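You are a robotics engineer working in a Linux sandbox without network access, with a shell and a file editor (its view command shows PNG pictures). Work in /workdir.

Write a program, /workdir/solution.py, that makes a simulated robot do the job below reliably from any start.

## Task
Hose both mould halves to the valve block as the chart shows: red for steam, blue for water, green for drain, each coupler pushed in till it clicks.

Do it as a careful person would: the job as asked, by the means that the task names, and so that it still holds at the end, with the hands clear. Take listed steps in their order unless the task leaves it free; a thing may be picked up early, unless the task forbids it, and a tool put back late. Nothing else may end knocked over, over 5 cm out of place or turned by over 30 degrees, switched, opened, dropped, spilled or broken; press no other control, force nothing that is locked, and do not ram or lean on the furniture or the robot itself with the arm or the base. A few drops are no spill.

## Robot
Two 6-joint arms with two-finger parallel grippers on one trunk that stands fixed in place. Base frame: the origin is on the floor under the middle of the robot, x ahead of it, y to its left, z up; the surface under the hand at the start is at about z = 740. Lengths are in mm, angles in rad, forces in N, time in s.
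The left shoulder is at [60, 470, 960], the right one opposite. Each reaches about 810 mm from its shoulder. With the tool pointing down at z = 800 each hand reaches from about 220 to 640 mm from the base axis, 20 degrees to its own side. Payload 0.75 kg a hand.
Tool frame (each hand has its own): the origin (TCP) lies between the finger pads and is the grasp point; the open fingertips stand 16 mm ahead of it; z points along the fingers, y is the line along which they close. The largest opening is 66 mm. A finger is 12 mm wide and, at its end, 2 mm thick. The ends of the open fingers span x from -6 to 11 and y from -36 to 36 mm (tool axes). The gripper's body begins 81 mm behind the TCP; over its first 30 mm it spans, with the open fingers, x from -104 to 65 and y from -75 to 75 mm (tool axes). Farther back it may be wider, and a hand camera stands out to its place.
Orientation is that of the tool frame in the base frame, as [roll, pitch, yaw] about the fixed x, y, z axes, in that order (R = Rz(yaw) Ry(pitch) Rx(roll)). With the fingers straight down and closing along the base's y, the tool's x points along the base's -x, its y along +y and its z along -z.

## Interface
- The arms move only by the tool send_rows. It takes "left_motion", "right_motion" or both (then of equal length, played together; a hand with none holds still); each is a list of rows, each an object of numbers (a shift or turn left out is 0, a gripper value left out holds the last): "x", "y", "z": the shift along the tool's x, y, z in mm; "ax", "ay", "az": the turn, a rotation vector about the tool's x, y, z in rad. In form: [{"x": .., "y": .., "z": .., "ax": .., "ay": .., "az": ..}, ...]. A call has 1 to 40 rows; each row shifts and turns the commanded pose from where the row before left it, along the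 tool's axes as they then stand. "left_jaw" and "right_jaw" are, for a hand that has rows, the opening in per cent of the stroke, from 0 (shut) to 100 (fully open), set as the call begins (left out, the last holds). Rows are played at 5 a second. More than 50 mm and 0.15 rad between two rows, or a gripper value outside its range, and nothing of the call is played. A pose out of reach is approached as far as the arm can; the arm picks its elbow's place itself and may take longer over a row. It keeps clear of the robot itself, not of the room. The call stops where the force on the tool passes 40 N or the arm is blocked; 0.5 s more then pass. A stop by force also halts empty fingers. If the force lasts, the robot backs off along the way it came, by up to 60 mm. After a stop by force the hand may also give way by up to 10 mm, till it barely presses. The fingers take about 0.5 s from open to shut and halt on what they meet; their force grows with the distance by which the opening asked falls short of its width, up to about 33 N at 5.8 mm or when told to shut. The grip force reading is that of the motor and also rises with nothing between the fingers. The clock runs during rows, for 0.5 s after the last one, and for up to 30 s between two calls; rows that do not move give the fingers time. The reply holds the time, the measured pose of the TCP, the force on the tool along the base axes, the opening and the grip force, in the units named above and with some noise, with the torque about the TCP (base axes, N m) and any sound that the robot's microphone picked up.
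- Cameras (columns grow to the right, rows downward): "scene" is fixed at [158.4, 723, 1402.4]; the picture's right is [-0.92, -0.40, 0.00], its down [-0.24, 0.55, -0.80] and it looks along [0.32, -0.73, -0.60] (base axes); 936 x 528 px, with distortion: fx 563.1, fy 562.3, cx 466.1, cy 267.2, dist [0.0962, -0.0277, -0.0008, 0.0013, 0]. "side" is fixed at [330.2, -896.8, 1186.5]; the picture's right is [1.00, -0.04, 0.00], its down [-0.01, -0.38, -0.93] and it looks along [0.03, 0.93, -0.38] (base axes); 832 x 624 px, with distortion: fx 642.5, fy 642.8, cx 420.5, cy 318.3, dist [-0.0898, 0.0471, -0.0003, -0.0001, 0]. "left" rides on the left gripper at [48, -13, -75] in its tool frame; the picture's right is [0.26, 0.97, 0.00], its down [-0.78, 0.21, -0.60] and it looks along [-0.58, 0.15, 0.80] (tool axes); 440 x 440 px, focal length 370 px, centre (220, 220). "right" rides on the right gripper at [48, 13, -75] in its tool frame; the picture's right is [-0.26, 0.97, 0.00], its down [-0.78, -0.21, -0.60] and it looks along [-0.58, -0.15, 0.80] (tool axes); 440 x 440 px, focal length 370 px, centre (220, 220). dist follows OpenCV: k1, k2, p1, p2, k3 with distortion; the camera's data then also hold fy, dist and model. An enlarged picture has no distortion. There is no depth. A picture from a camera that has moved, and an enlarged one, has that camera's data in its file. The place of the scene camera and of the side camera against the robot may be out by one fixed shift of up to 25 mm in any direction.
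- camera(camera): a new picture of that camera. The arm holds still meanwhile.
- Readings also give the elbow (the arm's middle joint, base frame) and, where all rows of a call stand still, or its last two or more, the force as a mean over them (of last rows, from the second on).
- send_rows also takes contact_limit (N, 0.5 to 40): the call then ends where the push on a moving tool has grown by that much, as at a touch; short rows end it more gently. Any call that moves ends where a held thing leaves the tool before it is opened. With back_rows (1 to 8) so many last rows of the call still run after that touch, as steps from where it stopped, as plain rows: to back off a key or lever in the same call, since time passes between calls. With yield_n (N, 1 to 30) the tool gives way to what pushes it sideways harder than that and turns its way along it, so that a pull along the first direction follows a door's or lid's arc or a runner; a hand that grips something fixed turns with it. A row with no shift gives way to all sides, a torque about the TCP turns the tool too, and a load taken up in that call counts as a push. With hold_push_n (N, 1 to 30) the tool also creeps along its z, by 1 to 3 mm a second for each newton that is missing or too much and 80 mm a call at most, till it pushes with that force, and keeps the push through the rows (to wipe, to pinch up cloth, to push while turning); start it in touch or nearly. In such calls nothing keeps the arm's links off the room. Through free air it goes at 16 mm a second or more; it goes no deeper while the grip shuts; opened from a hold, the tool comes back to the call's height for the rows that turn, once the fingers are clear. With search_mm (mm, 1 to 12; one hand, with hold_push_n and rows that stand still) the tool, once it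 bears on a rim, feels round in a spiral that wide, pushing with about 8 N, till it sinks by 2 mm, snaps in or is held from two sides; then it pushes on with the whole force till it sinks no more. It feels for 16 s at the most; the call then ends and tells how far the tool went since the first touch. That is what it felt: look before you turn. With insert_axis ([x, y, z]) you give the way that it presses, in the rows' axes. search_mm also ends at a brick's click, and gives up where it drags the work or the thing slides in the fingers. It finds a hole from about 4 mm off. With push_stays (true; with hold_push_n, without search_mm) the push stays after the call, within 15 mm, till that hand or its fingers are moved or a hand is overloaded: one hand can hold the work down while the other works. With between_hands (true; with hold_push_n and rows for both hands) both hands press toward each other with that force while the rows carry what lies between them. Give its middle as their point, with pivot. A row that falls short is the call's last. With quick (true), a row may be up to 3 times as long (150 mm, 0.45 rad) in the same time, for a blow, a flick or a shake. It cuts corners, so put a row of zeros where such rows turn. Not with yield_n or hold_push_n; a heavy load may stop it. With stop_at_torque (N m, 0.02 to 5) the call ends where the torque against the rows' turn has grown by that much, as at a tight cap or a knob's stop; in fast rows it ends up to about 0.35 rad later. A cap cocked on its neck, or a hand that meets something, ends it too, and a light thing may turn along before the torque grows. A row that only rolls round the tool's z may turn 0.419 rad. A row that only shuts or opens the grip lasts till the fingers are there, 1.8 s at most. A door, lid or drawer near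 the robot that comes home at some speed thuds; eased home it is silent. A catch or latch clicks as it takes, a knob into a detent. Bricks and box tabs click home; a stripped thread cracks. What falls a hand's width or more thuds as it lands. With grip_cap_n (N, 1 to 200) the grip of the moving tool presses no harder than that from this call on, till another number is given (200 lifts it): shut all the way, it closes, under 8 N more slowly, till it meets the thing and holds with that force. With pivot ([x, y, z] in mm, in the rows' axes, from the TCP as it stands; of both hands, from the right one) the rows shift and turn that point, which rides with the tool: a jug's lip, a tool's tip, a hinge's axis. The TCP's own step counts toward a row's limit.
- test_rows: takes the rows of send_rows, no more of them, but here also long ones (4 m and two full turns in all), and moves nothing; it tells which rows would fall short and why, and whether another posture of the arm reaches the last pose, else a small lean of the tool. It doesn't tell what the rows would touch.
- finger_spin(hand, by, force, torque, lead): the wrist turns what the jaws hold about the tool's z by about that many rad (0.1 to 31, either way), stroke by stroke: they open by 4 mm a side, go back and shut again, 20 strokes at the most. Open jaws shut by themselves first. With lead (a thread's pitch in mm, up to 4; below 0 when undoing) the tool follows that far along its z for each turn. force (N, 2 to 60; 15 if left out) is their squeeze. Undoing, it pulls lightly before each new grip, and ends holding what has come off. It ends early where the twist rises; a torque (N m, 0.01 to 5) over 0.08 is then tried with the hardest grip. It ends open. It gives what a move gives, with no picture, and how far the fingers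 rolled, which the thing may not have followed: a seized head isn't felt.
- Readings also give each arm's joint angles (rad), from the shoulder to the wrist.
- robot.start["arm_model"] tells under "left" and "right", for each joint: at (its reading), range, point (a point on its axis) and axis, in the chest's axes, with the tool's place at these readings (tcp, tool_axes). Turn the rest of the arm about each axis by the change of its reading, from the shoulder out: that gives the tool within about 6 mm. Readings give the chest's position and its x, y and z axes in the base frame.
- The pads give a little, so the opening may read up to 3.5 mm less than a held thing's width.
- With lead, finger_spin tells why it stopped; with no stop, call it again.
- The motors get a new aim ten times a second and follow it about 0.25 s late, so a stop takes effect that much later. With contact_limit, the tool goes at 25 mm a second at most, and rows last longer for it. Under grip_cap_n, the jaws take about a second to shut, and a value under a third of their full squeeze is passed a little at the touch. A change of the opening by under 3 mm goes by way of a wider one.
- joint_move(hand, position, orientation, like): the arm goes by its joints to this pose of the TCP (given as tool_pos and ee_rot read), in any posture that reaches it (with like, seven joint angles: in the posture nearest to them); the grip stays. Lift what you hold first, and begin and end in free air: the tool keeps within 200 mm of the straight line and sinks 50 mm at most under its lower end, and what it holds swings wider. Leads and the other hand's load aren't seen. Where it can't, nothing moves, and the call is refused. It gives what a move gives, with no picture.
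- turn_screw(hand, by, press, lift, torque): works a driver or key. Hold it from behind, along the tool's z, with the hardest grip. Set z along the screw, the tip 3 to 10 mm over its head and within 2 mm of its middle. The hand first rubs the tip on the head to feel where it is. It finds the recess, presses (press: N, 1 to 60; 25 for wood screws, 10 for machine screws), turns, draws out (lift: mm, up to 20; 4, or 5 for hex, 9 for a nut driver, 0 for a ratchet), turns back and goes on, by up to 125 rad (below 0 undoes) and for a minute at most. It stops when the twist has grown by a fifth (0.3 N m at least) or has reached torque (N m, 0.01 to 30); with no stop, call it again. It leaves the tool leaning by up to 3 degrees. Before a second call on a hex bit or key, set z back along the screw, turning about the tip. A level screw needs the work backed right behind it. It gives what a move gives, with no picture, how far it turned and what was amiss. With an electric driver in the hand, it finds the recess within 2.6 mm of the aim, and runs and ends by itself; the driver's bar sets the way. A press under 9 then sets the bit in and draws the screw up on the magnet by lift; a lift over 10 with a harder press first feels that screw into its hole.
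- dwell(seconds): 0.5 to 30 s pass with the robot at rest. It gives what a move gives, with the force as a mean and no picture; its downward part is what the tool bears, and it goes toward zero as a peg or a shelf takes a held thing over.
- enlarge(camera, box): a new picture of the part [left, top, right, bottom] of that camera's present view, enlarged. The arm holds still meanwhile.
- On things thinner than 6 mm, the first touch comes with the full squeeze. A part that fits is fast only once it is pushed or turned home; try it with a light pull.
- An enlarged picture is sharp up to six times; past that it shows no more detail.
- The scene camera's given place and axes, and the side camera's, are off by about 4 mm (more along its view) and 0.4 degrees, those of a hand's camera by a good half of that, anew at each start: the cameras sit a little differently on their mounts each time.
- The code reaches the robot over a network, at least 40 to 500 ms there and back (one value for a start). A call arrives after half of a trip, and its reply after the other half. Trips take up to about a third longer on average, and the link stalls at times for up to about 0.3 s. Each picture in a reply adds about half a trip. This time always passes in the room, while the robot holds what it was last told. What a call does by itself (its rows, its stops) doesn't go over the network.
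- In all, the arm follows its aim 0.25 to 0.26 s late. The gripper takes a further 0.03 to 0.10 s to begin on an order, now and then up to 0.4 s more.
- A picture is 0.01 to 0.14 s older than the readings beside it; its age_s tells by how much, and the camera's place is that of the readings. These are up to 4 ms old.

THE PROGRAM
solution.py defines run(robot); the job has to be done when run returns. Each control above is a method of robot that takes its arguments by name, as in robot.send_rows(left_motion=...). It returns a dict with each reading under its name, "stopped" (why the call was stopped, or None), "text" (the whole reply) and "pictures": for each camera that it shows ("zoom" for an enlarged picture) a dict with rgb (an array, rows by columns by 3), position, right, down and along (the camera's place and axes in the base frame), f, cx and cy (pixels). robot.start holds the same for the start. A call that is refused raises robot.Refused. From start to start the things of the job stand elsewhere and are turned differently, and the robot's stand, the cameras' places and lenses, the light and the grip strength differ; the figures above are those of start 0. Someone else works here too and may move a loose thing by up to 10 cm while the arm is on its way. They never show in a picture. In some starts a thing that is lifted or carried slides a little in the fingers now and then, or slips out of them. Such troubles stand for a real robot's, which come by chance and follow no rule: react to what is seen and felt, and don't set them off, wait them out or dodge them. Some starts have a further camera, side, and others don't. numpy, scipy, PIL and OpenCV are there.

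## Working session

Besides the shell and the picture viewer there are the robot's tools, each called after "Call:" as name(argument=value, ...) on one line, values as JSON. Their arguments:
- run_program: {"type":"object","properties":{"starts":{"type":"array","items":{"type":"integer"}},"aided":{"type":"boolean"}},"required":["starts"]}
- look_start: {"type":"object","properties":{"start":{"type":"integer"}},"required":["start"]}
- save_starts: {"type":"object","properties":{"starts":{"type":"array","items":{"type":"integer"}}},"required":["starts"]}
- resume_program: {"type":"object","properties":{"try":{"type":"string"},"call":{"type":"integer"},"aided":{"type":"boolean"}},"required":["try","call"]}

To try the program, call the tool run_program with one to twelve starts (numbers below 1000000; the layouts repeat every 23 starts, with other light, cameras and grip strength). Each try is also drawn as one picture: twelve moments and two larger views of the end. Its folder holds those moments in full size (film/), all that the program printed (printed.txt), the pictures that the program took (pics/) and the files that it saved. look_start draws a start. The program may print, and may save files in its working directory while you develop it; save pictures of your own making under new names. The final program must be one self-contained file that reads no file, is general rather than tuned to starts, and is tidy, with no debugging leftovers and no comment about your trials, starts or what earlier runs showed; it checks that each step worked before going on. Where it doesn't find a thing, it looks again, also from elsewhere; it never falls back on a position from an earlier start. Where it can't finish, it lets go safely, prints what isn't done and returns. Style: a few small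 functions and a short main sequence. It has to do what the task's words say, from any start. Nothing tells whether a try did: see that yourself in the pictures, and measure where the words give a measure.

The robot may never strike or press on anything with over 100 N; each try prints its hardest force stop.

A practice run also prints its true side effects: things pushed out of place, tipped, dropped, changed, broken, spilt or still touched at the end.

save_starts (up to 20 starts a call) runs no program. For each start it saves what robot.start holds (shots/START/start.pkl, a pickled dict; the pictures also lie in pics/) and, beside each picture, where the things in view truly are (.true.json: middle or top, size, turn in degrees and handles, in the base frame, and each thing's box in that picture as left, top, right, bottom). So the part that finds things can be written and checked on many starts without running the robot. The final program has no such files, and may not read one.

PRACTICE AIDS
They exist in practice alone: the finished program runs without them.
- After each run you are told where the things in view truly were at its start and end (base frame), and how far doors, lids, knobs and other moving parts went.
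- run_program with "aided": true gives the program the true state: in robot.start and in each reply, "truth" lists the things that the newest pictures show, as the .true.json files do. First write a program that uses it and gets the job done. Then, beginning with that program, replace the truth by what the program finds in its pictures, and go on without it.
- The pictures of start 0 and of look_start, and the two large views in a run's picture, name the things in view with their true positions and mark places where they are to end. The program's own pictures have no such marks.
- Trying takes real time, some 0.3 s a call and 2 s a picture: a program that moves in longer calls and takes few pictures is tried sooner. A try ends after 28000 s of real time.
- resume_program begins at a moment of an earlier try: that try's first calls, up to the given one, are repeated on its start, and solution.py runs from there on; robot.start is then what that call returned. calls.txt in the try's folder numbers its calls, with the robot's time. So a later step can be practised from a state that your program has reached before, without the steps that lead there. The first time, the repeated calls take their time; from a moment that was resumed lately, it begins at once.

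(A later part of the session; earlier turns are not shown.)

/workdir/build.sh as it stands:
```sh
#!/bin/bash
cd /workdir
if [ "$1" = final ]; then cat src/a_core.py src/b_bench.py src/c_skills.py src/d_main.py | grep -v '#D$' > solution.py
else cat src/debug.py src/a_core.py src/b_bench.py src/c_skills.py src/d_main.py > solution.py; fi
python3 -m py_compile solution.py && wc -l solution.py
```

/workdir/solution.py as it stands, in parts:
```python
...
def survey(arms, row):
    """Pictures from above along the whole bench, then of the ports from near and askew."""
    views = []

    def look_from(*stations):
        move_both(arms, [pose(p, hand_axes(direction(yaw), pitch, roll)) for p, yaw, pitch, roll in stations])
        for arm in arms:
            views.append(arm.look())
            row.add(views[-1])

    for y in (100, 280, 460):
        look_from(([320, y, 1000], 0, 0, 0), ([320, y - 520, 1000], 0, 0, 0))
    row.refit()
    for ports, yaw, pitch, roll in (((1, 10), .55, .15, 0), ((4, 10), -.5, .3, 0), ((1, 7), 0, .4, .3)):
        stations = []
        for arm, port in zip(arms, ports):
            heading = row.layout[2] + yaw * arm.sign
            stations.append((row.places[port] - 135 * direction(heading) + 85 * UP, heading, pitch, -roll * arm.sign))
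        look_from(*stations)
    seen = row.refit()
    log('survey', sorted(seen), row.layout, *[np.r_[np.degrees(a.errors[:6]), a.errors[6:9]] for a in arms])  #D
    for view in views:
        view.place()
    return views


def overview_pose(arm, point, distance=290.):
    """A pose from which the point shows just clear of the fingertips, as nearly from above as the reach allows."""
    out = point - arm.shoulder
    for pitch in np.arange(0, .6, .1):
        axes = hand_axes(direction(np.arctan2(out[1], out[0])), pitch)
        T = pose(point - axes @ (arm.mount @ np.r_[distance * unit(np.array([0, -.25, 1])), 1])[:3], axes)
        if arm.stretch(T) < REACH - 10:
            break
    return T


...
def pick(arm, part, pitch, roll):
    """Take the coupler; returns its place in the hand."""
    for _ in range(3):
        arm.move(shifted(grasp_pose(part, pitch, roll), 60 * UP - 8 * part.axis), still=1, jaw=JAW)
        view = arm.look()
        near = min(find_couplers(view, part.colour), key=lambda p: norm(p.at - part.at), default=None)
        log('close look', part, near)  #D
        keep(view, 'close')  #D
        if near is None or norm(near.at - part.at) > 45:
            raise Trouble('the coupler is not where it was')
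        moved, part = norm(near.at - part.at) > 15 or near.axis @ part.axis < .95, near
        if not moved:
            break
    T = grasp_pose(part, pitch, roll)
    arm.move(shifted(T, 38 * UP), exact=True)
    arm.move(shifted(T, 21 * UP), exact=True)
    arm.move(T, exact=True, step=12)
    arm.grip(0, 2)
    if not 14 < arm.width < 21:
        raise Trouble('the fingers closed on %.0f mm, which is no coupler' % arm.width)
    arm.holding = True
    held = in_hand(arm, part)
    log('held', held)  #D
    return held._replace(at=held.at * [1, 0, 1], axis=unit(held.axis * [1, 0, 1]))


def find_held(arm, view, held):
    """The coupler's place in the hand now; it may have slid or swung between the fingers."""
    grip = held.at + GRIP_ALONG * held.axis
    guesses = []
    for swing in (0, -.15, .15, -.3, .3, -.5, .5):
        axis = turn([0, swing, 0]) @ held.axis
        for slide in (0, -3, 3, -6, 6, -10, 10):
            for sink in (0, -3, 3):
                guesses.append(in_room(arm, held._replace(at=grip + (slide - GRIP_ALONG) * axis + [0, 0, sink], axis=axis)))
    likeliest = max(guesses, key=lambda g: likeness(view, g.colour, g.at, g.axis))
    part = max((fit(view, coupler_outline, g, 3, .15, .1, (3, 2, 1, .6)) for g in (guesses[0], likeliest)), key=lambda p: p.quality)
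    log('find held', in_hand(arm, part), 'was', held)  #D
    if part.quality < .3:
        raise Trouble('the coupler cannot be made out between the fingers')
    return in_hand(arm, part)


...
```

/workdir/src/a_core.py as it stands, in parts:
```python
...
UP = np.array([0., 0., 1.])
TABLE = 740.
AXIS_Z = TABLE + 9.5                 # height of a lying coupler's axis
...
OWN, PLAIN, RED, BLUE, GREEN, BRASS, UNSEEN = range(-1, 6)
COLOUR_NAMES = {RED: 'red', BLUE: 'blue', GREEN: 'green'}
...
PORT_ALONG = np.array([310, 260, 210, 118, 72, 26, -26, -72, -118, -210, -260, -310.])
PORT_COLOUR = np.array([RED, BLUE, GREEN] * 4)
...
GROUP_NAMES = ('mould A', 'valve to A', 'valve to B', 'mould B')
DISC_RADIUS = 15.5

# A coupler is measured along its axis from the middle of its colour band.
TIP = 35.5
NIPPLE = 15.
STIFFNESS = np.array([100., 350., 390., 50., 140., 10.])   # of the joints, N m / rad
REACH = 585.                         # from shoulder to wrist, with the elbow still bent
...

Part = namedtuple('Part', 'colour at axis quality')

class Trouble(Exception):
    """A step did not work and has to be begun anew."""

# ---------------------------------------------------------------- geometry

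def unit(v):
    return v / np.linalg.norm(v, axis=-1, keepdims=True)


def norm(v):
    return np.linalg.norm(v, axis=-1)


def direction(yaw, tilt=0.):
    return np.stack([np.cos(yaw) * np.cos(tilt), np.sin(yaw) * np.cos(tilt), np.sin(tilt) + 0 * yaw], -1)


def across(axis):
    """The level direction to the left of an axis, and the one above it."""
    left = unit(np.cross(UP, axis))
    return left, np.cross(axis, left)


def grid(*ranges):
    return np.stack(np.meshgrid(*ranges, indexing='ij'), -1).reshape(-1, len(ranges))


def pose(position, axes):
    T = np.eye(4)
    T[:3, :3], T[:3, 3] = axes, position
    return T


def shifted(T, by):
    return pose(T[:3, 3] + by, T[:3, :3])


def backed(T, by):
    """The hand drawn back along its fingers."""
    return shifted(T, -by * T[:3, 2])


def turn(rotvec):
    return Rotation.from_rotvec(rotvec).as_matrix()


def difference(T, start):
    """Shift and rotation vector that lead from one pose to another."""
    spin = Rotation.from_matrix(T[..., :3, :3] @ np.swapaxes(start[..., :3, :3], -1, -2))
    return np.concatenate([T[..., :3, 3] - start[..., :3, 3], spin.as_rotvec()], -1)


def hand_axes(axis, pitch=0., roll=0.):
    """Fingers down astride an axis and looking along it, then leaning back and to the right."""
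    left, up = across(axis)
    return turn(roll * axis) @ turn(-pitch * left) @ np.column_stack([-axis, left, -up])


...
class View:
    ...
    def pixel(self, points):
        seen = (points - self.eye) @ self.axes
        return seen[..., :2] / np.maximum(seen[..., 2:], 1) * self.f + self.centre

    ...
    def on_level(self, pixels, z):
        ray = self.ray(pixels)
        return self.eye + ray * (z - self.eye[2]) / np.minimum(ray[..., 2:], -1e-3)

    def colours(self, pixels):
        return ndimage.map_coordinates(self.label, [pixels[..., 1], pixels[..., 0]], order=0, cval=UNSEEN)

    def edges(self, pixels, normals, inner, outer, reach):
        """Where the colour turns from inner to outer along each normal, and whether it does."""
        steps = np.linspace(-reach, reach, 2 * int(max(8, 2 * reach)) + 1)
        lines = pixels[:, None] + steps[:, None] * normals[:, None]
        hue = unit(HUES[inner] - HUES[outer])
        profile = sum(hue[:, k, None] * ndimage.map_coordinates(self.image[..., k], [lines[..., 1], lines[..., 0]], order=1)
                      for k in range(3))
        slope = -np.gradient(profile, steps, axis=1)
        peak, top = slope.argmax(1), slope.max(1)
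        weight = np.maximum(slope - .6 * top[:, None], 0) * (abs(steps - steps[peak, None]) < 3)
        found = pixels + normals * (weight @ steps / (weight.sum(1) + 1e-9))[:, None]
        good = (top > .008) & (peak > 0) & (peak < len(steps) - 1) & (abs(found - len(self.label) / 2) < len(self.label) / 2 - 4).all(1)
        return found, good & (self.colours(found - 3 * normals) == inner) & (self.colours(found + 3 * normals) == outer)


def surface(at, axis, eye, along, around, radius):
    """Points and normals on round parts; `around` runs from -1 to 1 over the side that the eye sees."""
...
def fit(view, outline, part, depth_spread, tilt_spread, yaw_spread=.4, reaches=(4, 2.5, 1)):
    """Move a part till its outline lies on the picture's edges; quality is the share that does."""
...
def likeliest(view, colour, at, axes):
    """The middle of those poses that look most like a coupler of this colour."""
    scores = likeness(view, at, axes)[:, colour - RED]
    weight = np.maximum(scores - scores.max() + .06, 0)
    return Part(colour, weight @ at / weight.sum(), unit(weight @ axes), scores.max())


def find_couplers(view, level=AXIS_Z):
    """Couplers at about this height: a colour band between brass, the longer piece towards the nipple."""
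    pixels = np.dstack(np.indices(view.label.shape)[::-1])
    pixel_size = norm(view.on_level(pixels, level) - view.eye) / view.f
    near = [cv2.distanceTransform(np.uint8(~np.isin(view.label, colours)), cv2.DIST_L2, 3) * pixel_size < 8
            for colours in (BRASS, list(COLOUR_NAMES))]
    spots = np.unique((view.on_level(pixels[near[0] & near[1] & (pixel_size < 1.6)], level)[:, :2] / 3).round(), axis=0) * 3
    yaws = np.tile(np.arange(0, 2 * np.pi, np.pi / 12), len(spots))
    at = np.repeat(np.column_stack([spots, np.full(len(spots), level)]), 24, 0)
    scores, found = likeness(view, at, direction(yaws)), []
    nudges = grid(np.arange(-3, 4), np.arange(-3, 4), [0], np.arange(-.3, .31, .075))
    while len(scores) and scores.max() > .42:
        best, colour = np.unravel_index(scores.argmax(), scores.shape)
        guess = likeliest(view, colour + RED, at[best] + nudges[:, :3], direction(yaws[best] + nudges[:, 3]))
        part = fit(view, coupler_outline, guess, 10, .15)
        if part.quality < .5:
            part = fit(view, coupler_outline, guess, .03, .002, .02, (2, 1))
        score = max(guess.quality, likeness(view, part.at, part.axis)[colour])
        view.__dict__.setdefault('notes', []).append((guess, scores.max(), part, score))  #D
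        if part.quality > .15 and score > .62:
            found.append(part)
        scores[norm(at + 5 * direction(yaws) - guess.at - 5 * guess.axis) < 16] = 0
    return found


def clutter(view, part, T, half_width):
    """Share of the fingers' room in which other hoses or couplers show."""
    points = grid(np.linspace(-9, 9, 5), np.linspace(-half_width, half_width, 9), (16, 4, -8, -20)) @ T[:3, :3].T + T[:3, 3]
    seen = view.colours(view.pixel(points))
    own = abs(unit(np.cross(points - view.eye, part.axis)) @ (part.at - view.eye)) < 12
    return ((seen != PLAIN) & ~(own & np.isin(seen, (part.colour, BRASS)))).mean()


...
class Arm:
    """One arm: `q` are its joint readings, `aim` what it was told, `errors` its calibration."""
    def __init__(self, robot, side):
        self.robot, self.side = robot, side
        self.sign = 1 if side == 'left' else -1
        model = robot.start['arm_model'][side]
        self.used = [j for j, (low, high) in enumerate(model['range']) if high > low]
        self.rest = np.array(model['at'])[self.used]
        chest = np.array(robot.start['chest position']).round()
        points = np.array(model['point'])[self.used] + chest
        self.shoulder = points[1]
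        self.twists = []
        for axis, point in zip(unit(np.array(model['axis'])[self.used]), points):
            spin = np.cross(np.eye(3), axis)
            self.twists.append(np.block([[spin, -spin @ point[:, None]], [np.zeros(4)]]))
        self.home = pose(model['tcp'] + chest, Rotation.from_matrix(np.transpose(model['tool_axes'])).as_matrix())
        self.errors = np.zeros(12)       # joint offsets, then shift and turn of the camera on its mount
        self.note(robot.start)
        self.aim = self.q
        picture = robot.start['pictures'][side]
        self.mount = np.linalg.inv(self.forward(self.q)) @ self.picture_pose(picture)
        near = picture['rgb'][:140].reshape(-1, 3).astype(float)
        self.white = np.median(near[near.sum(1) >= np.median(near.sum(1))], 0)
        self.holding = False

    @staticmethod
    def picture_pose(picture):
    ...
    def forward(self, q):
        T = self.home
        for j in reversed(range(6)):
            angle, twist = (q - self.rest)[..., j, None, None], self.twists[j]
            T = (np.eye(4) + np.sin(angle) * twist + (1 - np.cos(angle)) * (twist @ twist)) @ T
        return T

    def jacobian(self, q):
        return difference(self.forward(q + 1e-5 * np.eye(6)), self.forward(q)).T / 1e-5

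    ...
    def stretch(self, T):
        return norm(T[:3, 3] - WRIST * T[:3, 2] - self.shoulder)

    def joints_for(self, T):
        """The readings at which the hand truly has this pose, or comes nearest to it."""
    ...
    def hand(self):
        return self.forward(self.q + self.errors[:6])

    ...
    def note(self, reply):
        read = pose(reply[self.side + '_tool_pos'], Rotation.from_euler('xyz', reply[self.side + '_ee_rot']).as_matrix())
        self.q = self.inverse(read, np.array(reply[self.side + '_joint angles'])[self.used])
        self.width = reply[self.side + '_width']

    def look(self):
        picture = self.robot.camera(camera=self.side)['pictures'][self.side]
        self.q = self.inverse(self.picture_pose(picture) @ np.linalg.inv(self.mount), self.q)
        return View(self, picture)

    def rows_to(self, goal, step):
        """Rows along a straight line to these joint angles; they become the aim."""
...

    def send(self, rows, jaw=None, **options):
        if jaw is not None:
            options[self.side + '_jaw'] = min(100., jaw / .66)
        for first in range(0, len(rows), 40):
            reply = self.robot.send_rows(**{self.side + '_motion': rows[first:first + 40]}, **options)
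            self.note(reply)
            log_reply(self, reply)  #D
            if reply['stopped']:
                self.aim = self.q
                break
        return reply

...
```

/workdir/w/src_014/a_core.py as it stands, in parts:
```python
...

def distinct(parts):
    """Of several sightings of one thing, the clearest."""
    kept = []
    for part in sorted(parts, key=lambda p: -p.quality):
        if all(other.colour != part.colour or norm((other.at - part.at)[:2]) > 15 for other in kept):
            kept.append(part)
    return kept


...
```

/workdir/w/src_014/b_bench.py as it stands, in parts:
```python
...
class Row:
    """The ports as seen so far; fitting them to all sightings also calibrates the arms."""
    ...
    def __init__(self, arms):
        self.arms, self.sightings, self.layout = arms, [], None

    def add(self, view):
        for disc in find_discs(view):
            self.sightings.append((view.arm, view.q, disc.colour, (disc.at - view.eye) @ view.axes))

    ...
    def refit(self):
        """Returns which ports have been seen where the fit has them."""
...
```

View /workdir/w/s.jpg

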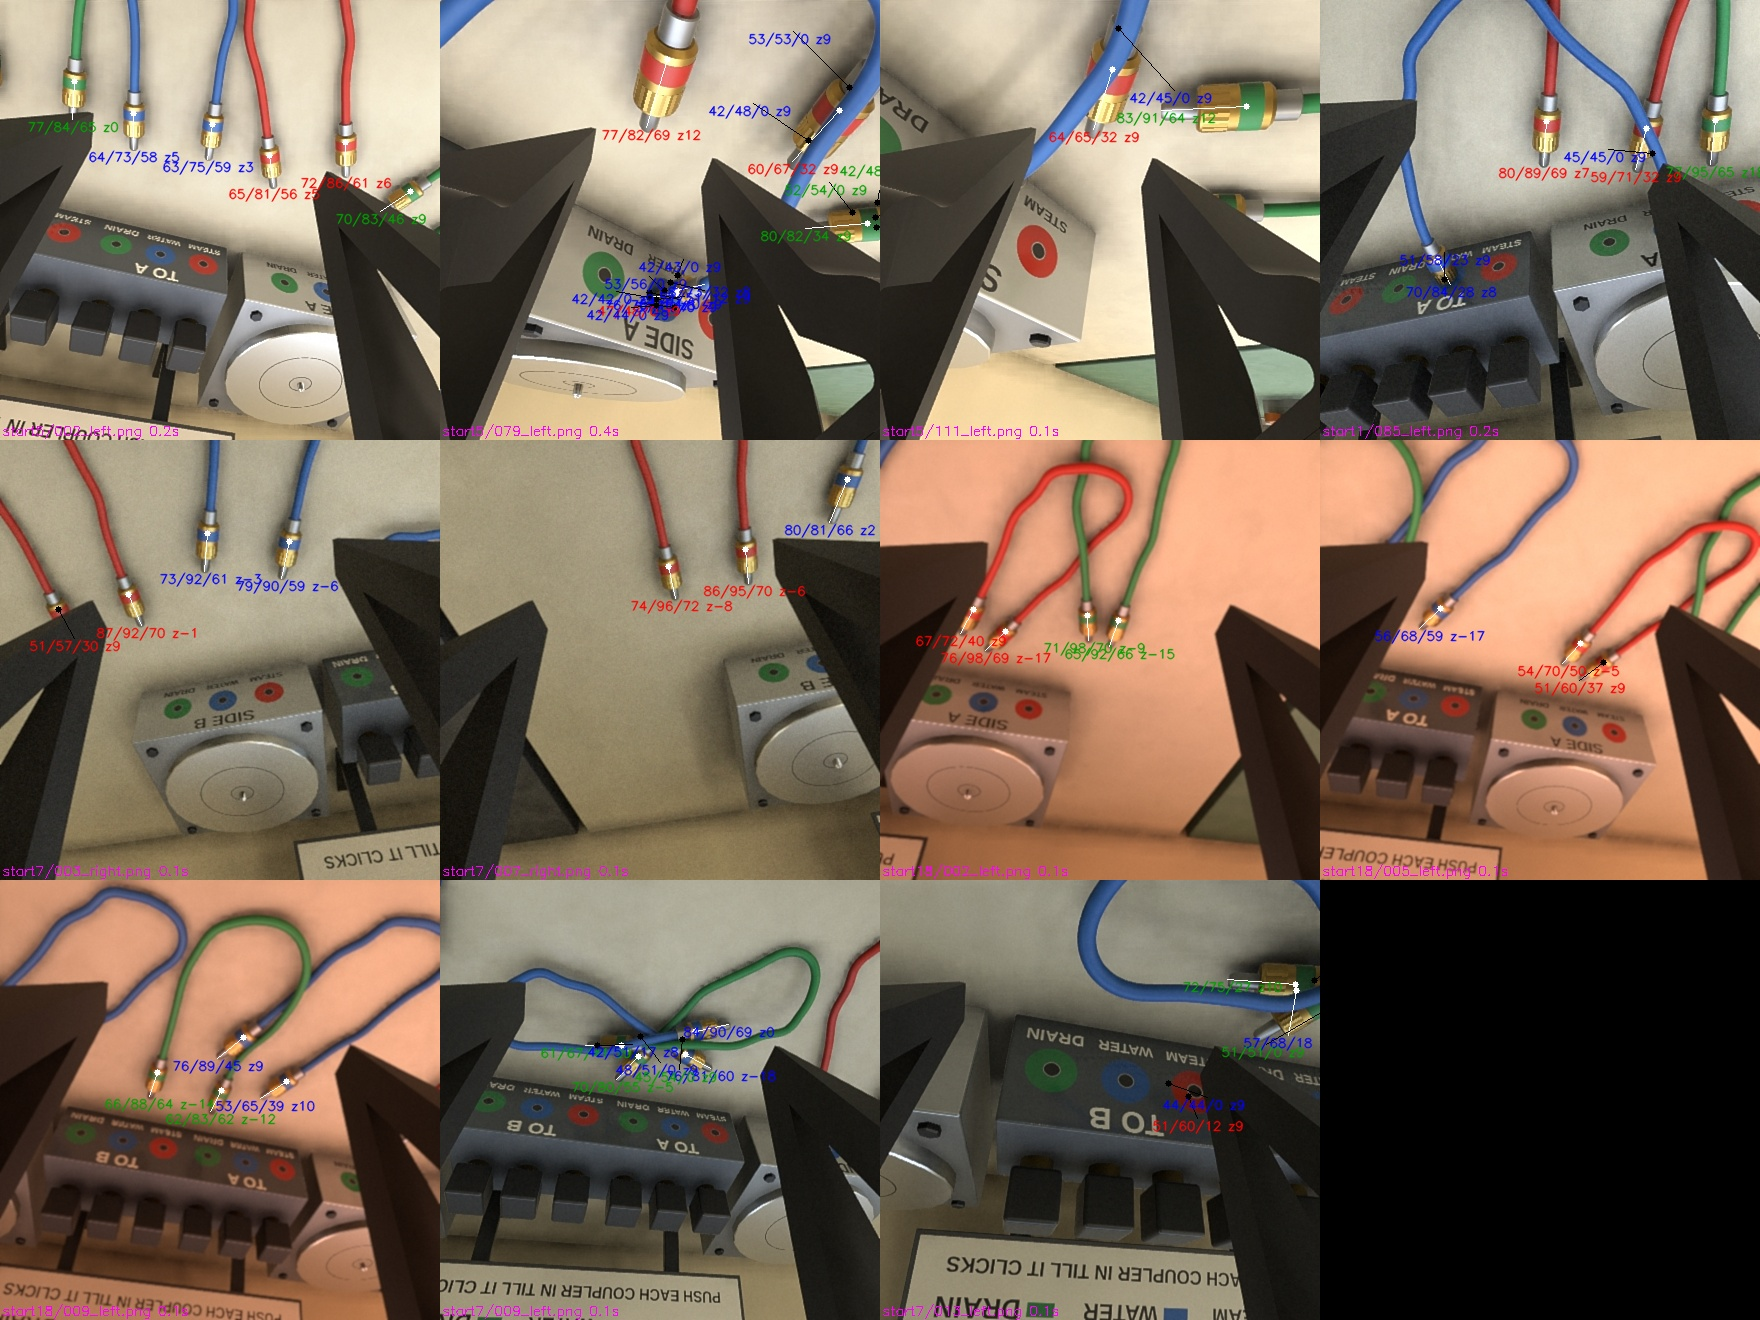

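```bash
cd /workdir; python3 - <<'E'
s=open('src/a_core.py').read()
def sub(a,b,new):
    global s
    i=s.index(a); j=s.index(b,i) if b else len(s)
    s=s[:i]+new+s[j:]
s=s.replace("if part.quality > .15 and score > .62:","if score > max(.58, .9 - part.quality):")
s=s.replace('''    def edges(self''','''    def blank(self, start, end, radius):
        """Leave a rod out of the sorted pixels."""
        ends = self.pixel(np.array([start, end])).astype(int).tolist()
        cv2.line(self.label, *ends, UNSEEN, int(2 * radius * self.f / norm(end - self.eye)) + 1)

    def edges(self''')
s=s.replace('''        self.holding = False

''','''        self.way = np.zeros(6)           # which way each joint last went
        self.drag = np.full(6, .008)     # how far it trails its aim from friction
        self.sag = np.zeros(6)           # and from everything else
        self.held = None                 # the coupler in the fingers, in the hand's frame
        self.parked = False

''')
sub("    def send(self",None,'''    def send(self, rows, jaw=None):
        options = {} if jaw is None else {self.side + '_jaw': min(100., jaw / .66)}
        for first in range(0, len(rows), 40):
            reply = self.robot.send_rows(**{self.side + '_motion': rows[first:first + 40]}, **options)
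            self.note(reply)
            log_reply(self, reply)  #D
            if reply['stopped']:
                self.aim = self.q
                break
        self.parked = False
        return reply

    def move(self, *poses, step=45., jaw=None, before=0, after=0):
        """Through these poses, aiming ahead by as much as the joints trail; returns how far the hand is short."""
        rows, goal, way = STILL * before, self.q, self.way
        for T in poses:
            start, goal = goal, self.joints_for(T)
            self.way = np.where(abs(goal - start) > .001, np.sign(goal - start), self.way)
            rows += self.rows_to(goal + self.sag + self.way * self.drag, step)
        reply = self.send(rows + STILL * after, jaw)
        log_move(self, poses[-1], start, goal, way)  #D
        if self.held and self.width < 12:
            self.held = None
            raise Trouble('the coupler slipped out of the fingers')
        if reply['stopped']:
            raise Trouble('the move was stopped: %s' % reply['stopped'])
        surprise = goal - self.q
        self.drag = np.clip(self.drag + .1 * surprise * self.way * (self.way == -way) * (abs(goal - start) > .03), .002, .02)
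        self.sag = np.clip(self.aim - self.q - self.way * self.drag, -.045, .045)
        return (self.forward(goal) - self.forward(self.q))[:3, 3]

    def grip(self, jaw, rows=1):
        self.send(STILL * rows, jaw)
''')
s=s.replace("Part = namedtuple","STILL = [{'x': 0.}]                  # a row that does not move\n\nPart = namedtuple")
sub("def distinct(","# ------" ,"") if "def distinct(" in s else None
open('src/a_core.py','w').write(s)
E
grep -n "def \|^class \|^# ---" src/a_core.py
cat >> src/b_bench.py <<'E'

    def local(self, points):
        """Coordinates into the face, to the left of the row's middle, and above the floor."""
        return (points - [*self.layout[:2], 0]) @ turn(self.layout[2] * UP)

    def place(self, into, left):
        return turn(self.layout[2] * UP) @ [into, left, AXIS_Z] + [*self.layout[:2], 0]

    def intrusion(self, points):
        """How deep any of these points is in the moulds or the valve block."""
        into, left, z = self.local(points).T
        top = TABLE + np.where(abs(left) < 150, 113, 93)
        return max(0, np.minimum.reduce([into + 2, 353 - abs(left), top - z]).max())
E
python3 - <<'E'
s=open('/workdir/src/b_bench.py').read()
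s=s.replace("self.arms, self.sightings, self.layout = arms, [], None","self.arms, self.sightings, self.layout = arms, [], None\n        self.plugged = set()")
open('/workdir/src/b_bench.py','w').write(s)
E
cat > src/debug.py <<'E'
import numpy as np, cv2, time, json
np.set_printoptions(precision=2, suppress=True, linewidth=250)
_log = open('log.txt', 'w'); _moves = open('moves.jsonl', 'w'); _n = [0]
def _s(x):
    if isinstance(x, tuple) and hasattr(x, 'quality'): return '<%s %s %s q%.2f>' % (' RBG'[x.colour], np.round(x.at, 1), np.round(x.axis, 2).tolist(), x.quality)
    if isinstance(x, list): return '[' + ', '.join(map(_s, x)) + ']'
    if isinstance(x, float): return '%.2f' % x
    return str(x)
def log(*a): print(*map(_s, a), file=_log, flush=True)
def log_reply(arm, r):
    known = ('t:', 'left_', 'right_', 'chest', 'left joints', 'right joints', 'stops so')
    arm.last = r
    log(arm.side[0], 't', r['t'], 'at', arm.hand[:3, 3].round(1), 'lag', ((arm.aim - arm.q) * 1e3).round().astype(int), 'F', np.array(r[arm.side + '_force']), 'w', arm.width, *[l for l in r['text'].split('\n') if not l.startswith(known)])
def log_move(arm, T, start, goal, way):
    d = difference(arm.hand, T)
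    log('   off', d[:3].round(1), np.degrees(d[3:]).round(1))
    print(json.dumps(dict(side=arm.side, t=arm.last['t'], held=bool(arm.held), stopped=bool(arm.last['stopped']), **{k: np.round(v, 5).tolist() for k, v in dict(start=start, goal=goal, q=arm.q, aim=arm.aim, way0=way, way=arm.way, drag=arm.drag, sag=arm.sag, off=d).items()})), file=_moves, flush=True)
def keep(view, tag, parts=()):
    im = np.ascontiguousarray(view.rgb[:, :, ::-1])
    for p in parts:
        if p is None: continue
        a0, a1 = view.pixel(np.array([p.at, p.at + 35.5 * p.axis])).astype(int).tolist()
        cv2.line(im, a0, a1, (255, 255, 255), 1); cv2.circle(im, a0, 3, (255, 255, 255), -1)
    _n[0] += 1; cv2.imwrite('k%03d_%s.jpg' % (_n[0], tag), im); log('PIC', _n[0], tag)
E
cat > src/c_skills.py <<'E'


# ---------------------------------------------------------------- looking

class Hose:
    """A hose, the ports it has still to go to (from left to right) and where its free couplers are expected."""

    def __init__(self, ports, spot):
        self.colour, self.ports, self.open = PORT_COLOUR[ports[0]], ports, list(ports)
        self.spot, self.failures = spot, 0


def move_both(arms, poses):
    rows = [arm.rows_to(arm.joints_for(T), 48.) for arm, T in zip(arms, poses)]
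    count = min(40, max(map(len, rows)) + 1)
    reply = arms[0].robot.send_rows(**{arm.side + '_motion': (own + STILL * count)[:count] for arm, own in zip(arms, rows)})
    for arm in arms:
        arm.note(reply)
        if reply['stopped']:
            arm.aim = arm.q


def park(arms):
    for arm in arms:
        if not arm.parked:
            arm.move(pose([300, 440 * arm.sign, 1000], hand_axes(direction(0))), jaw=66)
            arm.parked = True


def survey(row):
    """Pictures from above along the whole bench, then of the ports from near and askew."""
    arms, views = row.arms, []

    def look_from(*stations):
        move_both(arms, [pose(p, hand_axes(direction(yaw), pitch, roll)) for p, yaw, pitch, roll in stations])
        for arm in arms:
            views.append(arm.look())
            row.add(views[-1])

    for y in (100, 280, 460):
        look_from(([320, y, 1000], 0, 0, 0), ([320, y - 520, 1000], 0, 0, 0))
    row.refit()
    for ports, yaw, pitch, roll in (((1, 10), .55, .15, 0), ((4, 10), -.5, .3, 0), ((1, 7), 0, .4, .3)):
        stations = []
        for arm, port in zip(arms, ports):
            heading = row.layout[2] + yaw * arm.sign
            stations.append((row.places[port] - 135 * direction(heading) + 85 * UP, heading, pitch, -roll * arm.sign))
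        look_from(*stations)
    seen = row.refit()
    log('survey', sorted(seen), row.layout, *[np.r_[np.degrees(a.errors[:6]), a.errors[6:9]] for a in arms])  #D
    for view in views:
        view.place()
    return views


def free_couplers(row, view, level=AXIS_Z):
    for port in row.plugged:
        view.blank(row.places[port] - 5 * row.axes[port], row.places[port] - 28 * row.axes[port], 12)
    return [part for part in find_couplers(view, level) if row.intrusion(part.at[None]) < 5]


def laid_flat(view, part):
    """From afar the height is unsure, so the coupler is taken to lie on the table."""
    middle, tip = view.on_level(view.pixel(np.array([part.at, part.at + TIP * part.axis])), AXIS_Z)
    return part._replace(at=middle, axis=unit(tip - middle))


def find_hoses(row, views):
    """Of the two hoses of each colour, the left one goes to mould A."""
    parts = [laid_flat(view, part) for view in views for part in free_couplers(row, view) if part.quality > .4]
    hoses = []
    for ports in HOSE_ORDER:
        side = np.sign(PORT_ALONG[ports[0]])
        places = np.array([part.at for part in parts if part.colour == PORT_COLOUR[ports[0]]]).reshape(-1, 3)
        out = side * row.local(places)[:, 1]
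        if len(out) and (np.ptp(out) > 150 or out.max() > 0):
            spot = places[out > out.max() - 100].mean(0)
        else:
            spot = row.place(-100, 280 * side)
        hoses.append(Hose(ports, spot))
        log('hose', ports, spot)  #D
    return hoses


def overview_pose(arm, point, yaw):
    """A pose from which the point shows just clear of the fingertips, as nearly from above as the reach allows."""
    out = point - arm.shoulder
    for pitch in np.arange(0, .6, .1):
        axes = hand_axes(direction(.6 * np.arctan2(out[1], out[0]) + yaw), pitch)
        T = pose(point - axes @ (arm.mount @ np.r_[300 * unit(np.array([0, -.22, 1])), 1])[:3], axes)
        if arm.stretch(T) < REACH - 10:
            break
    return T


# Where to look for a hose, one after the other: shift ahead, shift to the left, turn of the hand.
SEARCH = ((0, 0, 0), (-30, 40, -.7), (-30, -40, .7), (-130, 0, 0), (0, 170, 0), (0, -170, 0),
          (-140, 170, -.4), (-140, -170, .4), (0, 320, 0), (0, -320, 0))


def look_for(row, hoses, hose):
    """The hose's free couplers, each with the clutter round it."""
    rivals = [other for other in hoses if other.colour == hose.colour and other.open]
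    found = []
    for count, (ahead, left, yaw) in enumerate(SEARCH):
        point = hose.spot + [ahead, left, 0]
        arm = row.arms[int(point[1] < 0)]
        park(other for other in row.arms if other is not arm)
        arm.move(overview_pose(arm, point, yaw), jaw=66, after=1)
        view = arm.look()
        parts = [laid_flat(view, part) for part in free_couplers(row, view)]
        keep(view, 'over', parts)  #D
        for part in parts:
            owner = min(rivals, key=lambda other: norm(other.spot - part.at))
            if part.colour == hose.colour and owner is hose and norm(part.at - hose.spot) < 450:
                found.append((part, clutter(view, part, grasp_pose(part, .35, 0), 18)))
        found.sort(key=lambda pair: -pair[0].quality)
        found = [pair for k, pair in enumerate(found) if all(norm(pair[0].at - other.at) > 17 for other, _ in found[:k])]
        if sum(part.quality > .4 for part, _ in found) >= len(hose.open) or found and count >= 2:
            return found[:len(hose.open)]
    raise Trouble('no free coupler is to be seen')


# ---------------------------------------------------------------- planning

GRIP_ALONG = 4.                      # where the fingers take a coupler
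JAW = 26.
HAND_CORNERS = np.vstack([grid((-104, -20, 65), (-70, 0, 70), [-81]), grid((-12, 12), (-28, 28), [-30]), grid((-6, 6), (-14, 14), [14])])

Job = namedtuple('Job', 'cost arm part port pitch rolls direct')


def grasp_pose(part, pitch, roll, along=GRIP_ALONG):
    axes = hand_axes(part.axis, pitch, roll)
    T = pose(part.at + along * part.axis - 7 * axes[:, 2], axes)
    lowest = min((T @ [x, y, 16, 1])[2] for x in (-6, 6) for y in (-10, 10))
    return backed(T, max(0, TABLE + .5 - lowest) / -axes[2, 2])


def offer_pose(held, place, axis, roll, gap):
    """The hand's pose that has the coupler on this axis, its tip `gap` short of the place."""
    left = unit(np.array([0, 1., 0]) - held.axis[1] * held.axis)
    axes = turn(roll * axis) @ np.column_stack([axis, *across(axis)]) @ np.array([held.axis, left, np.cross(held.axis, left)])
    return pose(place - gap * axis - axes @ (held.at + TIP * held.axis), axes)


def strain(row, arm, T):
    """By how much a pose is out of reach or runs the hand into the work."""
    return max(0, arm.stretch(T) - REACH) + row.intrusion(HAND_CORNERS @ T[:3, :3].T + T[:3, 3])


def offer_roll(row, arm, held, port, slack=0):
    """The least roll with which the arm can push the coupler home, or None."""
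    for roll in (0, .15, -.15, .3, -.3, .45, -.45, .55, -.55):
        if strain(row, arm, offer_pose(held, row.places[port], row.axes[port], roll, -NIPPLE)) <= slack:
            return roll


def choose_ports(row, hose, found):
    """Coupler, port and cost. Left goes to left, and a hose is pulled rather than pushed along."""
    if len(hose.open) == 2 and len(found) == 2:
        left = across(unit(found[0][0].axis + found[1][0].axis + .1 * row.axes[0]))[0]
        found = sorted(found, key=lambda pair: -pair[0].at @ left)
        return [(part, port, 3 * mess + max(0, side * (part.at - row.places[port])[1]) / 100)
                for (part, mess), port, side in zip(found, hose.open, (1, -1))]
    part = found[0][0]
    return [(part, max(hose.open, key=lambda port: norm(row.places[port] - part.at)), 0)]


def plan(row, choices):
    """The easiest way to take one of the couplers, if possible so that it can go straight to its port."""
    jobs = []
    for part, port, cost in choices:
        for arm in row.arms:
            for pitch in (.35, .45, .25, .55, .15, 0, -.2, -.4):
                strains = {roll: strain(row, arm, grasp_pose(part, pitch, roll)) for roll in (0, .15, -.15, .3, -.3)}
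                least = min(strains.values())
                rolls = [roll for roll in strains if strains[roll] == least]
                held = Part(part.colour, np.array([0, 0, 7.]), part.axis @ hand_axes(part.axis, pitch), 0)
                offer = offer_roll(row, arm, held, port) if pitch > 0 else None
                effort = (2 * abs(pitch - .35) + 2 * abs(rolls[0]) + least / 2 + (4 if offer is None else abs(offer))
                          + abs(row.places[port][1] - arm.shoulder[1]) / 1000)
                if least < 20:
                    jobs.append(Job(cost + effort, arm, part, port, pitch, rolls, offer is not None))
    if not jobs:
        raise Trouble('the coupler is out of reach')
    job = min(jobs, key=lambda job: job.cost)
    log('PLAN', job.arm.side, job.port, job.part, job.pitch, job.rolls, job.direct, job.cost)  #D
    return job


# ---------------------------------------------------------------- picking

def in_hand(arm, part):
    T = arm.hand
    return part._replace(at=(part.at - T[:3, 3]) @ T[:3, :3], axis=part.axis @ T[:3, :3])


def in_room(arm, held):
    T = arm.hand
    return held._replace(at=T[:3, :3] @ held.at + T[:3, 3], axis=T[:3, :3] @ held.axis)


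def look_closely(row, arm, part, tag):
    view = arm.look()
    parts = [p for p in free_couplers(row, view, part.at[2]) if p.colour == part.colour and norm(p.at - part.at) < 45]
    seen = min(parts, key=lambda p: norm(p.at - part.at) - 30 * p.quality, default=None)
    log(tag, part, seen)  #D
    keep(view, tag, [seen])  #D
    return view, seen


def hover(row, job):
    """Go above the coupler with the fingers shut and look; plan anew while it lies otherwise than was thought."""
    for _ in range(3):
        park(arm for arm in row.arms if arm is not job.arm)
        T = backed(grasp_pose(job.part, job.pitch, job.rolls[0]), 70)
        job.arm.move(*[shifted(T, 50 * UP)][:int(norm((T - job.arm.hand)[:2, 3]) > 120)], T, jaw=2, after=1)
        view, seen = look_closely(row, job.arm, job.part, 'close')
        if seen is None:
            break
        if norm(seen.at - job.part.at) < 15 and seen.axis @ job.part.axis > .95:
            return job._replace(part=seen), view
        job = plan(row, [(seen, job.port, 0)])
    raise Trouble('the coupler is not where it was')


def way_in(view, job, whim):
    """Roll and place of the grip, and a spot nearby where shut fingers can go down between the other hoses."""
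    part = job.part
    roll, along = min(grid(job.rolls, (GRIP_ALONG, -2, 8)), key=lambda option: (
        clutter(view, part, grasp_pose(part, job.pitch, *option), 18) + .3 * abs(option[0]) + .01 * abs(option[1] - GRIP_ALONG) + whim()))
    T = backed(grasp_pose(part, job.pitch, roll, along), 22)
    entry = min(grid((0, -8, 8, -16, 16), np.arange(-32, 33, 4)) @ np.array([part.axis, across(part.axis)[0]]),
                key=lambda shift: clutter(view, part, shifted(T, shift), 8) + norm(shift) / 400 + whim() / 2)
    log('way in', roll, along, entry, clutter(view, part, grasp_pose(part, job.pitch, roll, along), 18), clutter(view, part, T, 8), clutter(view, part, shifted(T, entry), 8))  #D
    return roll, along, entry


def pick(row, job, view, whim):
    """Part the other hoses with the fingertips, take the coupler and draw it out from under them."""
    arm, part = job.arm, job.part
    roll, along, entry = way_in(view, job, whim)
    above = backed(grasp_pose(part, job.pitch, roll, along), 22)
    arm.move(backed(shifted(above, entry), 30))
    arm.move(backed(shifted(above, entry), 10))
    arm.move(shifted(above, entry))
    if entry.any():
        arm.move(above)
    arm.grip(JAW, 2)
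    seen = look_closely(row, arm, part, 'above')[1]
    if seen and norm(seen.at - part.at) > 20:
        raise Trouble('the coupler was pushed aside')
    part = seen if seen and seen.quality > .3 else part
    T = grasp_pose(part, job.pitch, roll, along)
    arm.move(backed(T, 13))
    if norm(arm.move(T, step=8)) > 3 and arm.move(T) @ T[:3, 2] > 5:
        raise Trouble('something is in the way of the fingers')
    arm.grip(0, 2)
    if not 14.5 < arm.width < 20.5:
        raise Trouble('the fingers closed on %.0f mm, which is no coupler' % arm.width)
    held = in_hand(arm, part)
    log('held', held)  #D
    arm.held = held._replace(at=held.at * [1, 0, 1], axis=unit(held.axis * [1, 0, 1]))
    clear = shifted(arm.hand, 6 * UP - 18 * part.axis)
    arm.move(clear, shifted(clear, 22 * UP), step=20, after=1)
    find_held(arm, arm.look(), 'lifted')


def find_held(arm, view, tag):
    """See how the coupler lies in the hand now, as it may slide or swing, and that no other hose is caught with it."""
    held = arm.held
    pivot = (PAD - held.at) @ held.axis
    swing, slide, sink = grid(np.arange(-.6, .61, .1), np.arange(-12, 13, 2), (-3, 0, 3)).T
    axes = Rotation.from_rotvec(swing[:, None] * [0, 1, 0]).apply(held.axis)
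    at = held.at + pivot * held.axis + (slide - pivot)[:, None] * axes + sink[:, None] * UP
    T = arm.hand
    guesses = in_room(arm, held), likeliest(view, held.colour, at @ T[:3, :3].T + T[:3, 3], axes @ T[:3, :3].T)
    part = max((fit(view, coupler_outline, guess, 3, .15, .1, (3, 2, 1, .6)) for guess in guesses), key=lambda p: p.quality)
    along, around = grid(np.arange(2, 19, 2), np.linspace(-.8, .8, 9)).T
    top = view.colours(view.pixel(surface(part.at, part.axis, view.eye, along, around, np.array([9.4]))[0]))
    covered = ~np.isin(top, (PLAIN, BRASS, held.colour))
    log('find held', in_hand(arm, part), 'was', held, 'covered', covered.mean(), guesses[1].quality)  #D
    keep(view, tag, [part])  #D
    if covered.mean() > .15:
        raise Trouble('another hose is caught in the fingers')
    if part.quality < .25:
        raise Trouble('the coupler cannot be made out between the fingers')
    arm.held = in_hand(arm, part)
    if not -10 < (PAD - arm.held.at) @ arm.held.axis < 12:
        raise Trouble('the coupler has slid in the fingers')


def carry(row, arm, goal):
    """Over the other hoses and clear of the face."""
    start = arm.hand
    high = [shifted(T, (TABLE + 110 - T[2, 3]) * UP + min(0, -70 - row.local(T[:3, 3])[0]) * row.axes[0]) for T in (start, goal)]
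    if norm(arm.move(*high, goal, step=35)) > 25:
        raise Trouble('the hose is caught')


def put_down(row, arm, hose, farthest):
    """Lay the coupler down facing the ports, towards the gap between mould and valve block."""
    here, axis = in_room(arm, arm.held).at * [1, 1, 0] + AXIS_Z * UP, row.axes[0]
    way = row.place(-105, 164 * np.sign(PORT_ALONG[hose.ports[0]])) + np.r_[CHANCE.uniform(-25, 25, 2), 0] - here
    for length in np.linspace(min(farthest, norm(way)), 0, 12):
        hose.spot = here + length * unit(way)
        T = offer_pose(arm.held, hose.spot + 8 * UP, axis, 0, -TIP)
        if strain(row, arm, T) == 0:
            break
    log('PUT DOWN', hose.spot)  #D
    if farthest > 60:
        carry(row, arm, T)
    else:
        arm.move(shifted(T, 20 * UP), T, step=20)


def let_go(arm, jaw=30):
    """Open and rise; if something holds the hand back, try again to one side."""
    arm.held = None
    for aside in ([0, 0, 0], [-40, 0, 0], [0, 40, 0], [0, -80, 0]):
        T = backed(shifted(arm.hand, aside), 35)
        try:
            return arm.move(T, shifted(T, max(20, TABLE + 150 - T[2, 3]) * UP), jaw=jaw, before=2)
        except Trouble:
            jaw = 66


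# ---------------------------------------------------------------- seating

def tip_offset(arm, place, axis):
    """The held coupler's tip against a port: depth, to the left, upward."""
    part = in_room(arm, arm.held)
    offset = np.array([axis, *across(axis)]) @ (part.at + TIP * part.axis - place)
    log('   tip', offset, 'angle', np.degrees(np.array(across(axis)) @ part.axis))  #D
    return offset


def sight_port(view, colour, place, axis):
    disc = fit(view, disc_outline, Part(colour, place, axis, 0), .05, .002, .002, (4, 2, 1))
    log('port', disc.at - place, disc.quality)  #D
    return disc.at if disc.quality > .25 and norm(disc.at - place) < 5 else place


def press(arm, T, force, point):
    """Hold this pose while the soft joints wind up to give the force at the point."""
    def windup(force):
        return arm.jacobian(arm.q).T @ np.r_[force, np.cross(point - T[:3, 3], force)] / 1000 / STIFFNESS

    straight, sideways = windup(force), windup(np.cross(UP, unit(force)))
    relief = (np.clip(straight[0], -.12, .12) - straight[0]) / sideways[0]    # the first joint must not wind up too far
    friction = arm.way * arm.drag * np.sign(force[0])
    log('PUSH', force[0], relief)  #D
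    return arm.send(arm.rows_to(arm.joints_for(T) + arm.sag + friction + straight + relief * sideways, 30.))


def relax(arm):
    return arm.send(arm.rows_to(arm.q, 45.))


def push_home(arm, place, axis, roll):
    """Push harder and harder till the latch clicks; without a click, a light pull decides."""
    depth, heard = tip_offset(arm, place, axis)[0], ''
    for force in (15, 26, 32, 38, 44, 50, 56):
        reply = press(arm, offer_pose(arm.held, place, axis, roll, -max(depth, 8)), force * axis, place)
        depth, heard = tip_offset(arm, place, axis)[0], heard + reply['text']
        if 'snap' in heard or depth < 4 or depth > 20 or -axis @ reply[arm.side + '_force'] > 35:
            break
    heard += relax(arm)['text']
    if 'snap' in heard or depth < 4:
        return 'snap' in heard
    press(arm, arm.hand, -10 * axis, place)
    relax(arm)
    return tip_offset(arm, place, axis)[0] > 12.5


def seat(row, arm, port):
    """Line the held coupler up with its port by sight and push it in."""
    place, axis = row.places[port], row.axes[port]

    def roll():
        best = offer_roll(row, arm, arm.held, port, 4)
        if best is None:
            raise Trouble('the port is out of reach with this grip')
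        return best

    carry(row, arm, offer_pose(arm.held, place, axis, roll(), 42))
    for nudge in ((0, 0), (0, 0), (0, 1.5), (1.5, -.8), (-1.5, -.8)):
        for gap in (30, 20):
            arm.move(offer_pose(arm.held, place, axis, roll(), gap), after=int(gap == 20))
        view = arm.look()
        find_held(arm, view, 'port')
        aim, lean = sight_port(view, arm.held.colour, place, axis) + nudge @ np.array(across(axis)), roll()
        for gap in (13, 7, 3, 2, 1):
            arm.move(offer_pose(arm.held, aim, axis, lean, gap))
            if norm(tip_offset(arm, aim, axis)[1:]) < .6 and gap <= 3:
                break
        sag = arm.sag
        arm.move(offer_pose(arm.held, aim, axis, lean, -5), step=4)
        arm.sag = sag
        if push_home(arm, aim, axis, lean):
            return
        log('NO CLICK')  #D
        arm.move(offer_pose(arm.held, aim, axis, lean, 12), step=8)
    raise Trouble('the coupler does not click in')
E
cat > src/d_main.py <<'E'


# ---------------------------------------------------------------- the job

def connect_end(row, hoses, hose):
    """Take one free coupler of the hose to its port, or to a place from where that can be done."""
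    def whim():
        return CHANCE.uniform(0, .06 * hose.failures)

    found = look_for(row, hoses, hose)
    hose.spot = np.mean([part.at for part, _ in found], 0)
    job, view = hover(row, plan(row, [(part, port, cost + 10 * whim()) for part, port, cost in choose_ports(row, hose, found)]))
    arm = job.arm
    try:
        pick(row, job, view, whim)
        if job.direct:
            seat(row, arm, job.port)
            row.plugged.add(job.port)
            hose.open.remove(job.port)
            hose.spot, hose.failures = row.place(-100, PORT_ALONG[list(hose.ports)].mean()), 0
            log('DONE', job.port)  #D
        else:
            put_down(row, arm, hose, 500)
            hose.failures += 1
    except Trouble as trouble:
        log('TROUBLE', trouble)  #D
        hose.spot = (hose.spot + arm.hand[:3, 3]) / 2 * [1, 1, 0] + AXIS_Z * UP
        if arm.held:
            put_down(row, arm, hose, 40)
        raise
    finally:
        let_go(arm)


def run(robot):
    row = Row([Arm(robot, 'left'), Arm(robot, 'right')])
    hoses = find_hoses(row, survey(row))
    for _ in range(24):
        waiting = [hose for hose in hoses if hose.open and hose.failures < 8]
        if not waiting:
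            break
        hose = min(waiting, key=lambda hose: hose.failures // 4)
        try:
            connect_end(row, hoses, hose)
        except Trouble as trouble:
            hose.failures += 1
            log('FAILED', hose.open, trouble)  #D
            print(hose.open, str(trouble)[:32], end='; ')  #D
    park(row.arms)
    for port in sorted(set(range(12)) - row.plugged):
        print('Not done: %s at %s.' % (COLOUR_NAMES[PORT_COLOUR[port]], GROUP_NAMES[port // 3]))
E
python3 - <<'E'
s=open('/workdir/src/a_core.py').read()
s=s.replace("DISC_RADIUS = 15.5\n","DISC_RADIUS = 15.5\nHOSE_ORDER = ((0, 3), (1, 4), (7, 10), (8, 11), (2, 5), (6, 9))    # the two ports of each hose\n")
s=s.replace("STILL = [","PAD = np.array([0., 0., 8.])         # middle of the grip, in the hand's frame\nCHANCE = np.random.default_rng(0)\nSTILL = [")
open('/workdir/src/a_core.py','w').write(s)
E
./build.sh; python3 -m pyflakes solution.py 2>&1 | head
```

```text
42:class Trouble(Exception):
46:# ---------------------------------------------------------------- geometry
48:def unit(v):
52:def norm(v):
56:def direction(yaw, tilt=0.):
60:def across(axis):
66:def grid(*ranges):
70:def pose(position, axes):
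76:def shifted(T, by):
80:def backed(T, by):
85:def turn(rotvec):
89:def difference(T, start):
95:def hand_axes(axis, pitch=0., roll=0.):
101:# ---------------------------------------------------------------- pictures
103:class View:
106:    def __init__(self, arm, picture):
118:    def place(self):
122:    def pixel(self, points):
126:    def ray(self, pixels):
130:    def on_level(self, pixels, z):
134:    def colours(self, pixels):
137:    def blank(self, start, end, radius):
142:    def edges(self, pixels, normals, inner, outer, reach):
157:def surface(at, axis, eye, along, around, radius):
185:def coupler_outline(colour, at, axis, eye):
193:def disc_outline(colour, at, axis, eye):
200:def fit(view, outline, part, depth_spread, tilt_spread, yaw_spread=.4, reaches=(4, 2.5, 1)):
208:    def model(x):
211:    def misfit(x):
235:def likeness(view, at, axis):
243:def find_discs(view):
258:def likeliest(view, colour, at, axes):
265:def find_couplers(view, level=AXIS_Z):
290:def clutter(view, part, T, half_width):
298:# ---------------------------------------------------------------- arms
300:class Arm:
303:    def __init__(self, robot, side):
331:    def picture_pose(picture):
335:    def forward(self, q):
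342:    def jacobian(self, q):
345:    def inverse(self, T, q):
353:    def stretch(self, T):
356:    def joints_for(self, T):
368:    def hand(self):
371:    def camera_pose(self, q, errors=None):
375:    def note(self, reply):
380:    def look(self):
385:    def rows_to(self, goal, step):
396:    def send(self, rows, jaw=None):
408:    def move(self, *poses, step=45., jaw=None, before=0, after=0):
427:    def grip(self, jaw, rows=1):
998 solution.py
python3.13: No module named pyflakes
```

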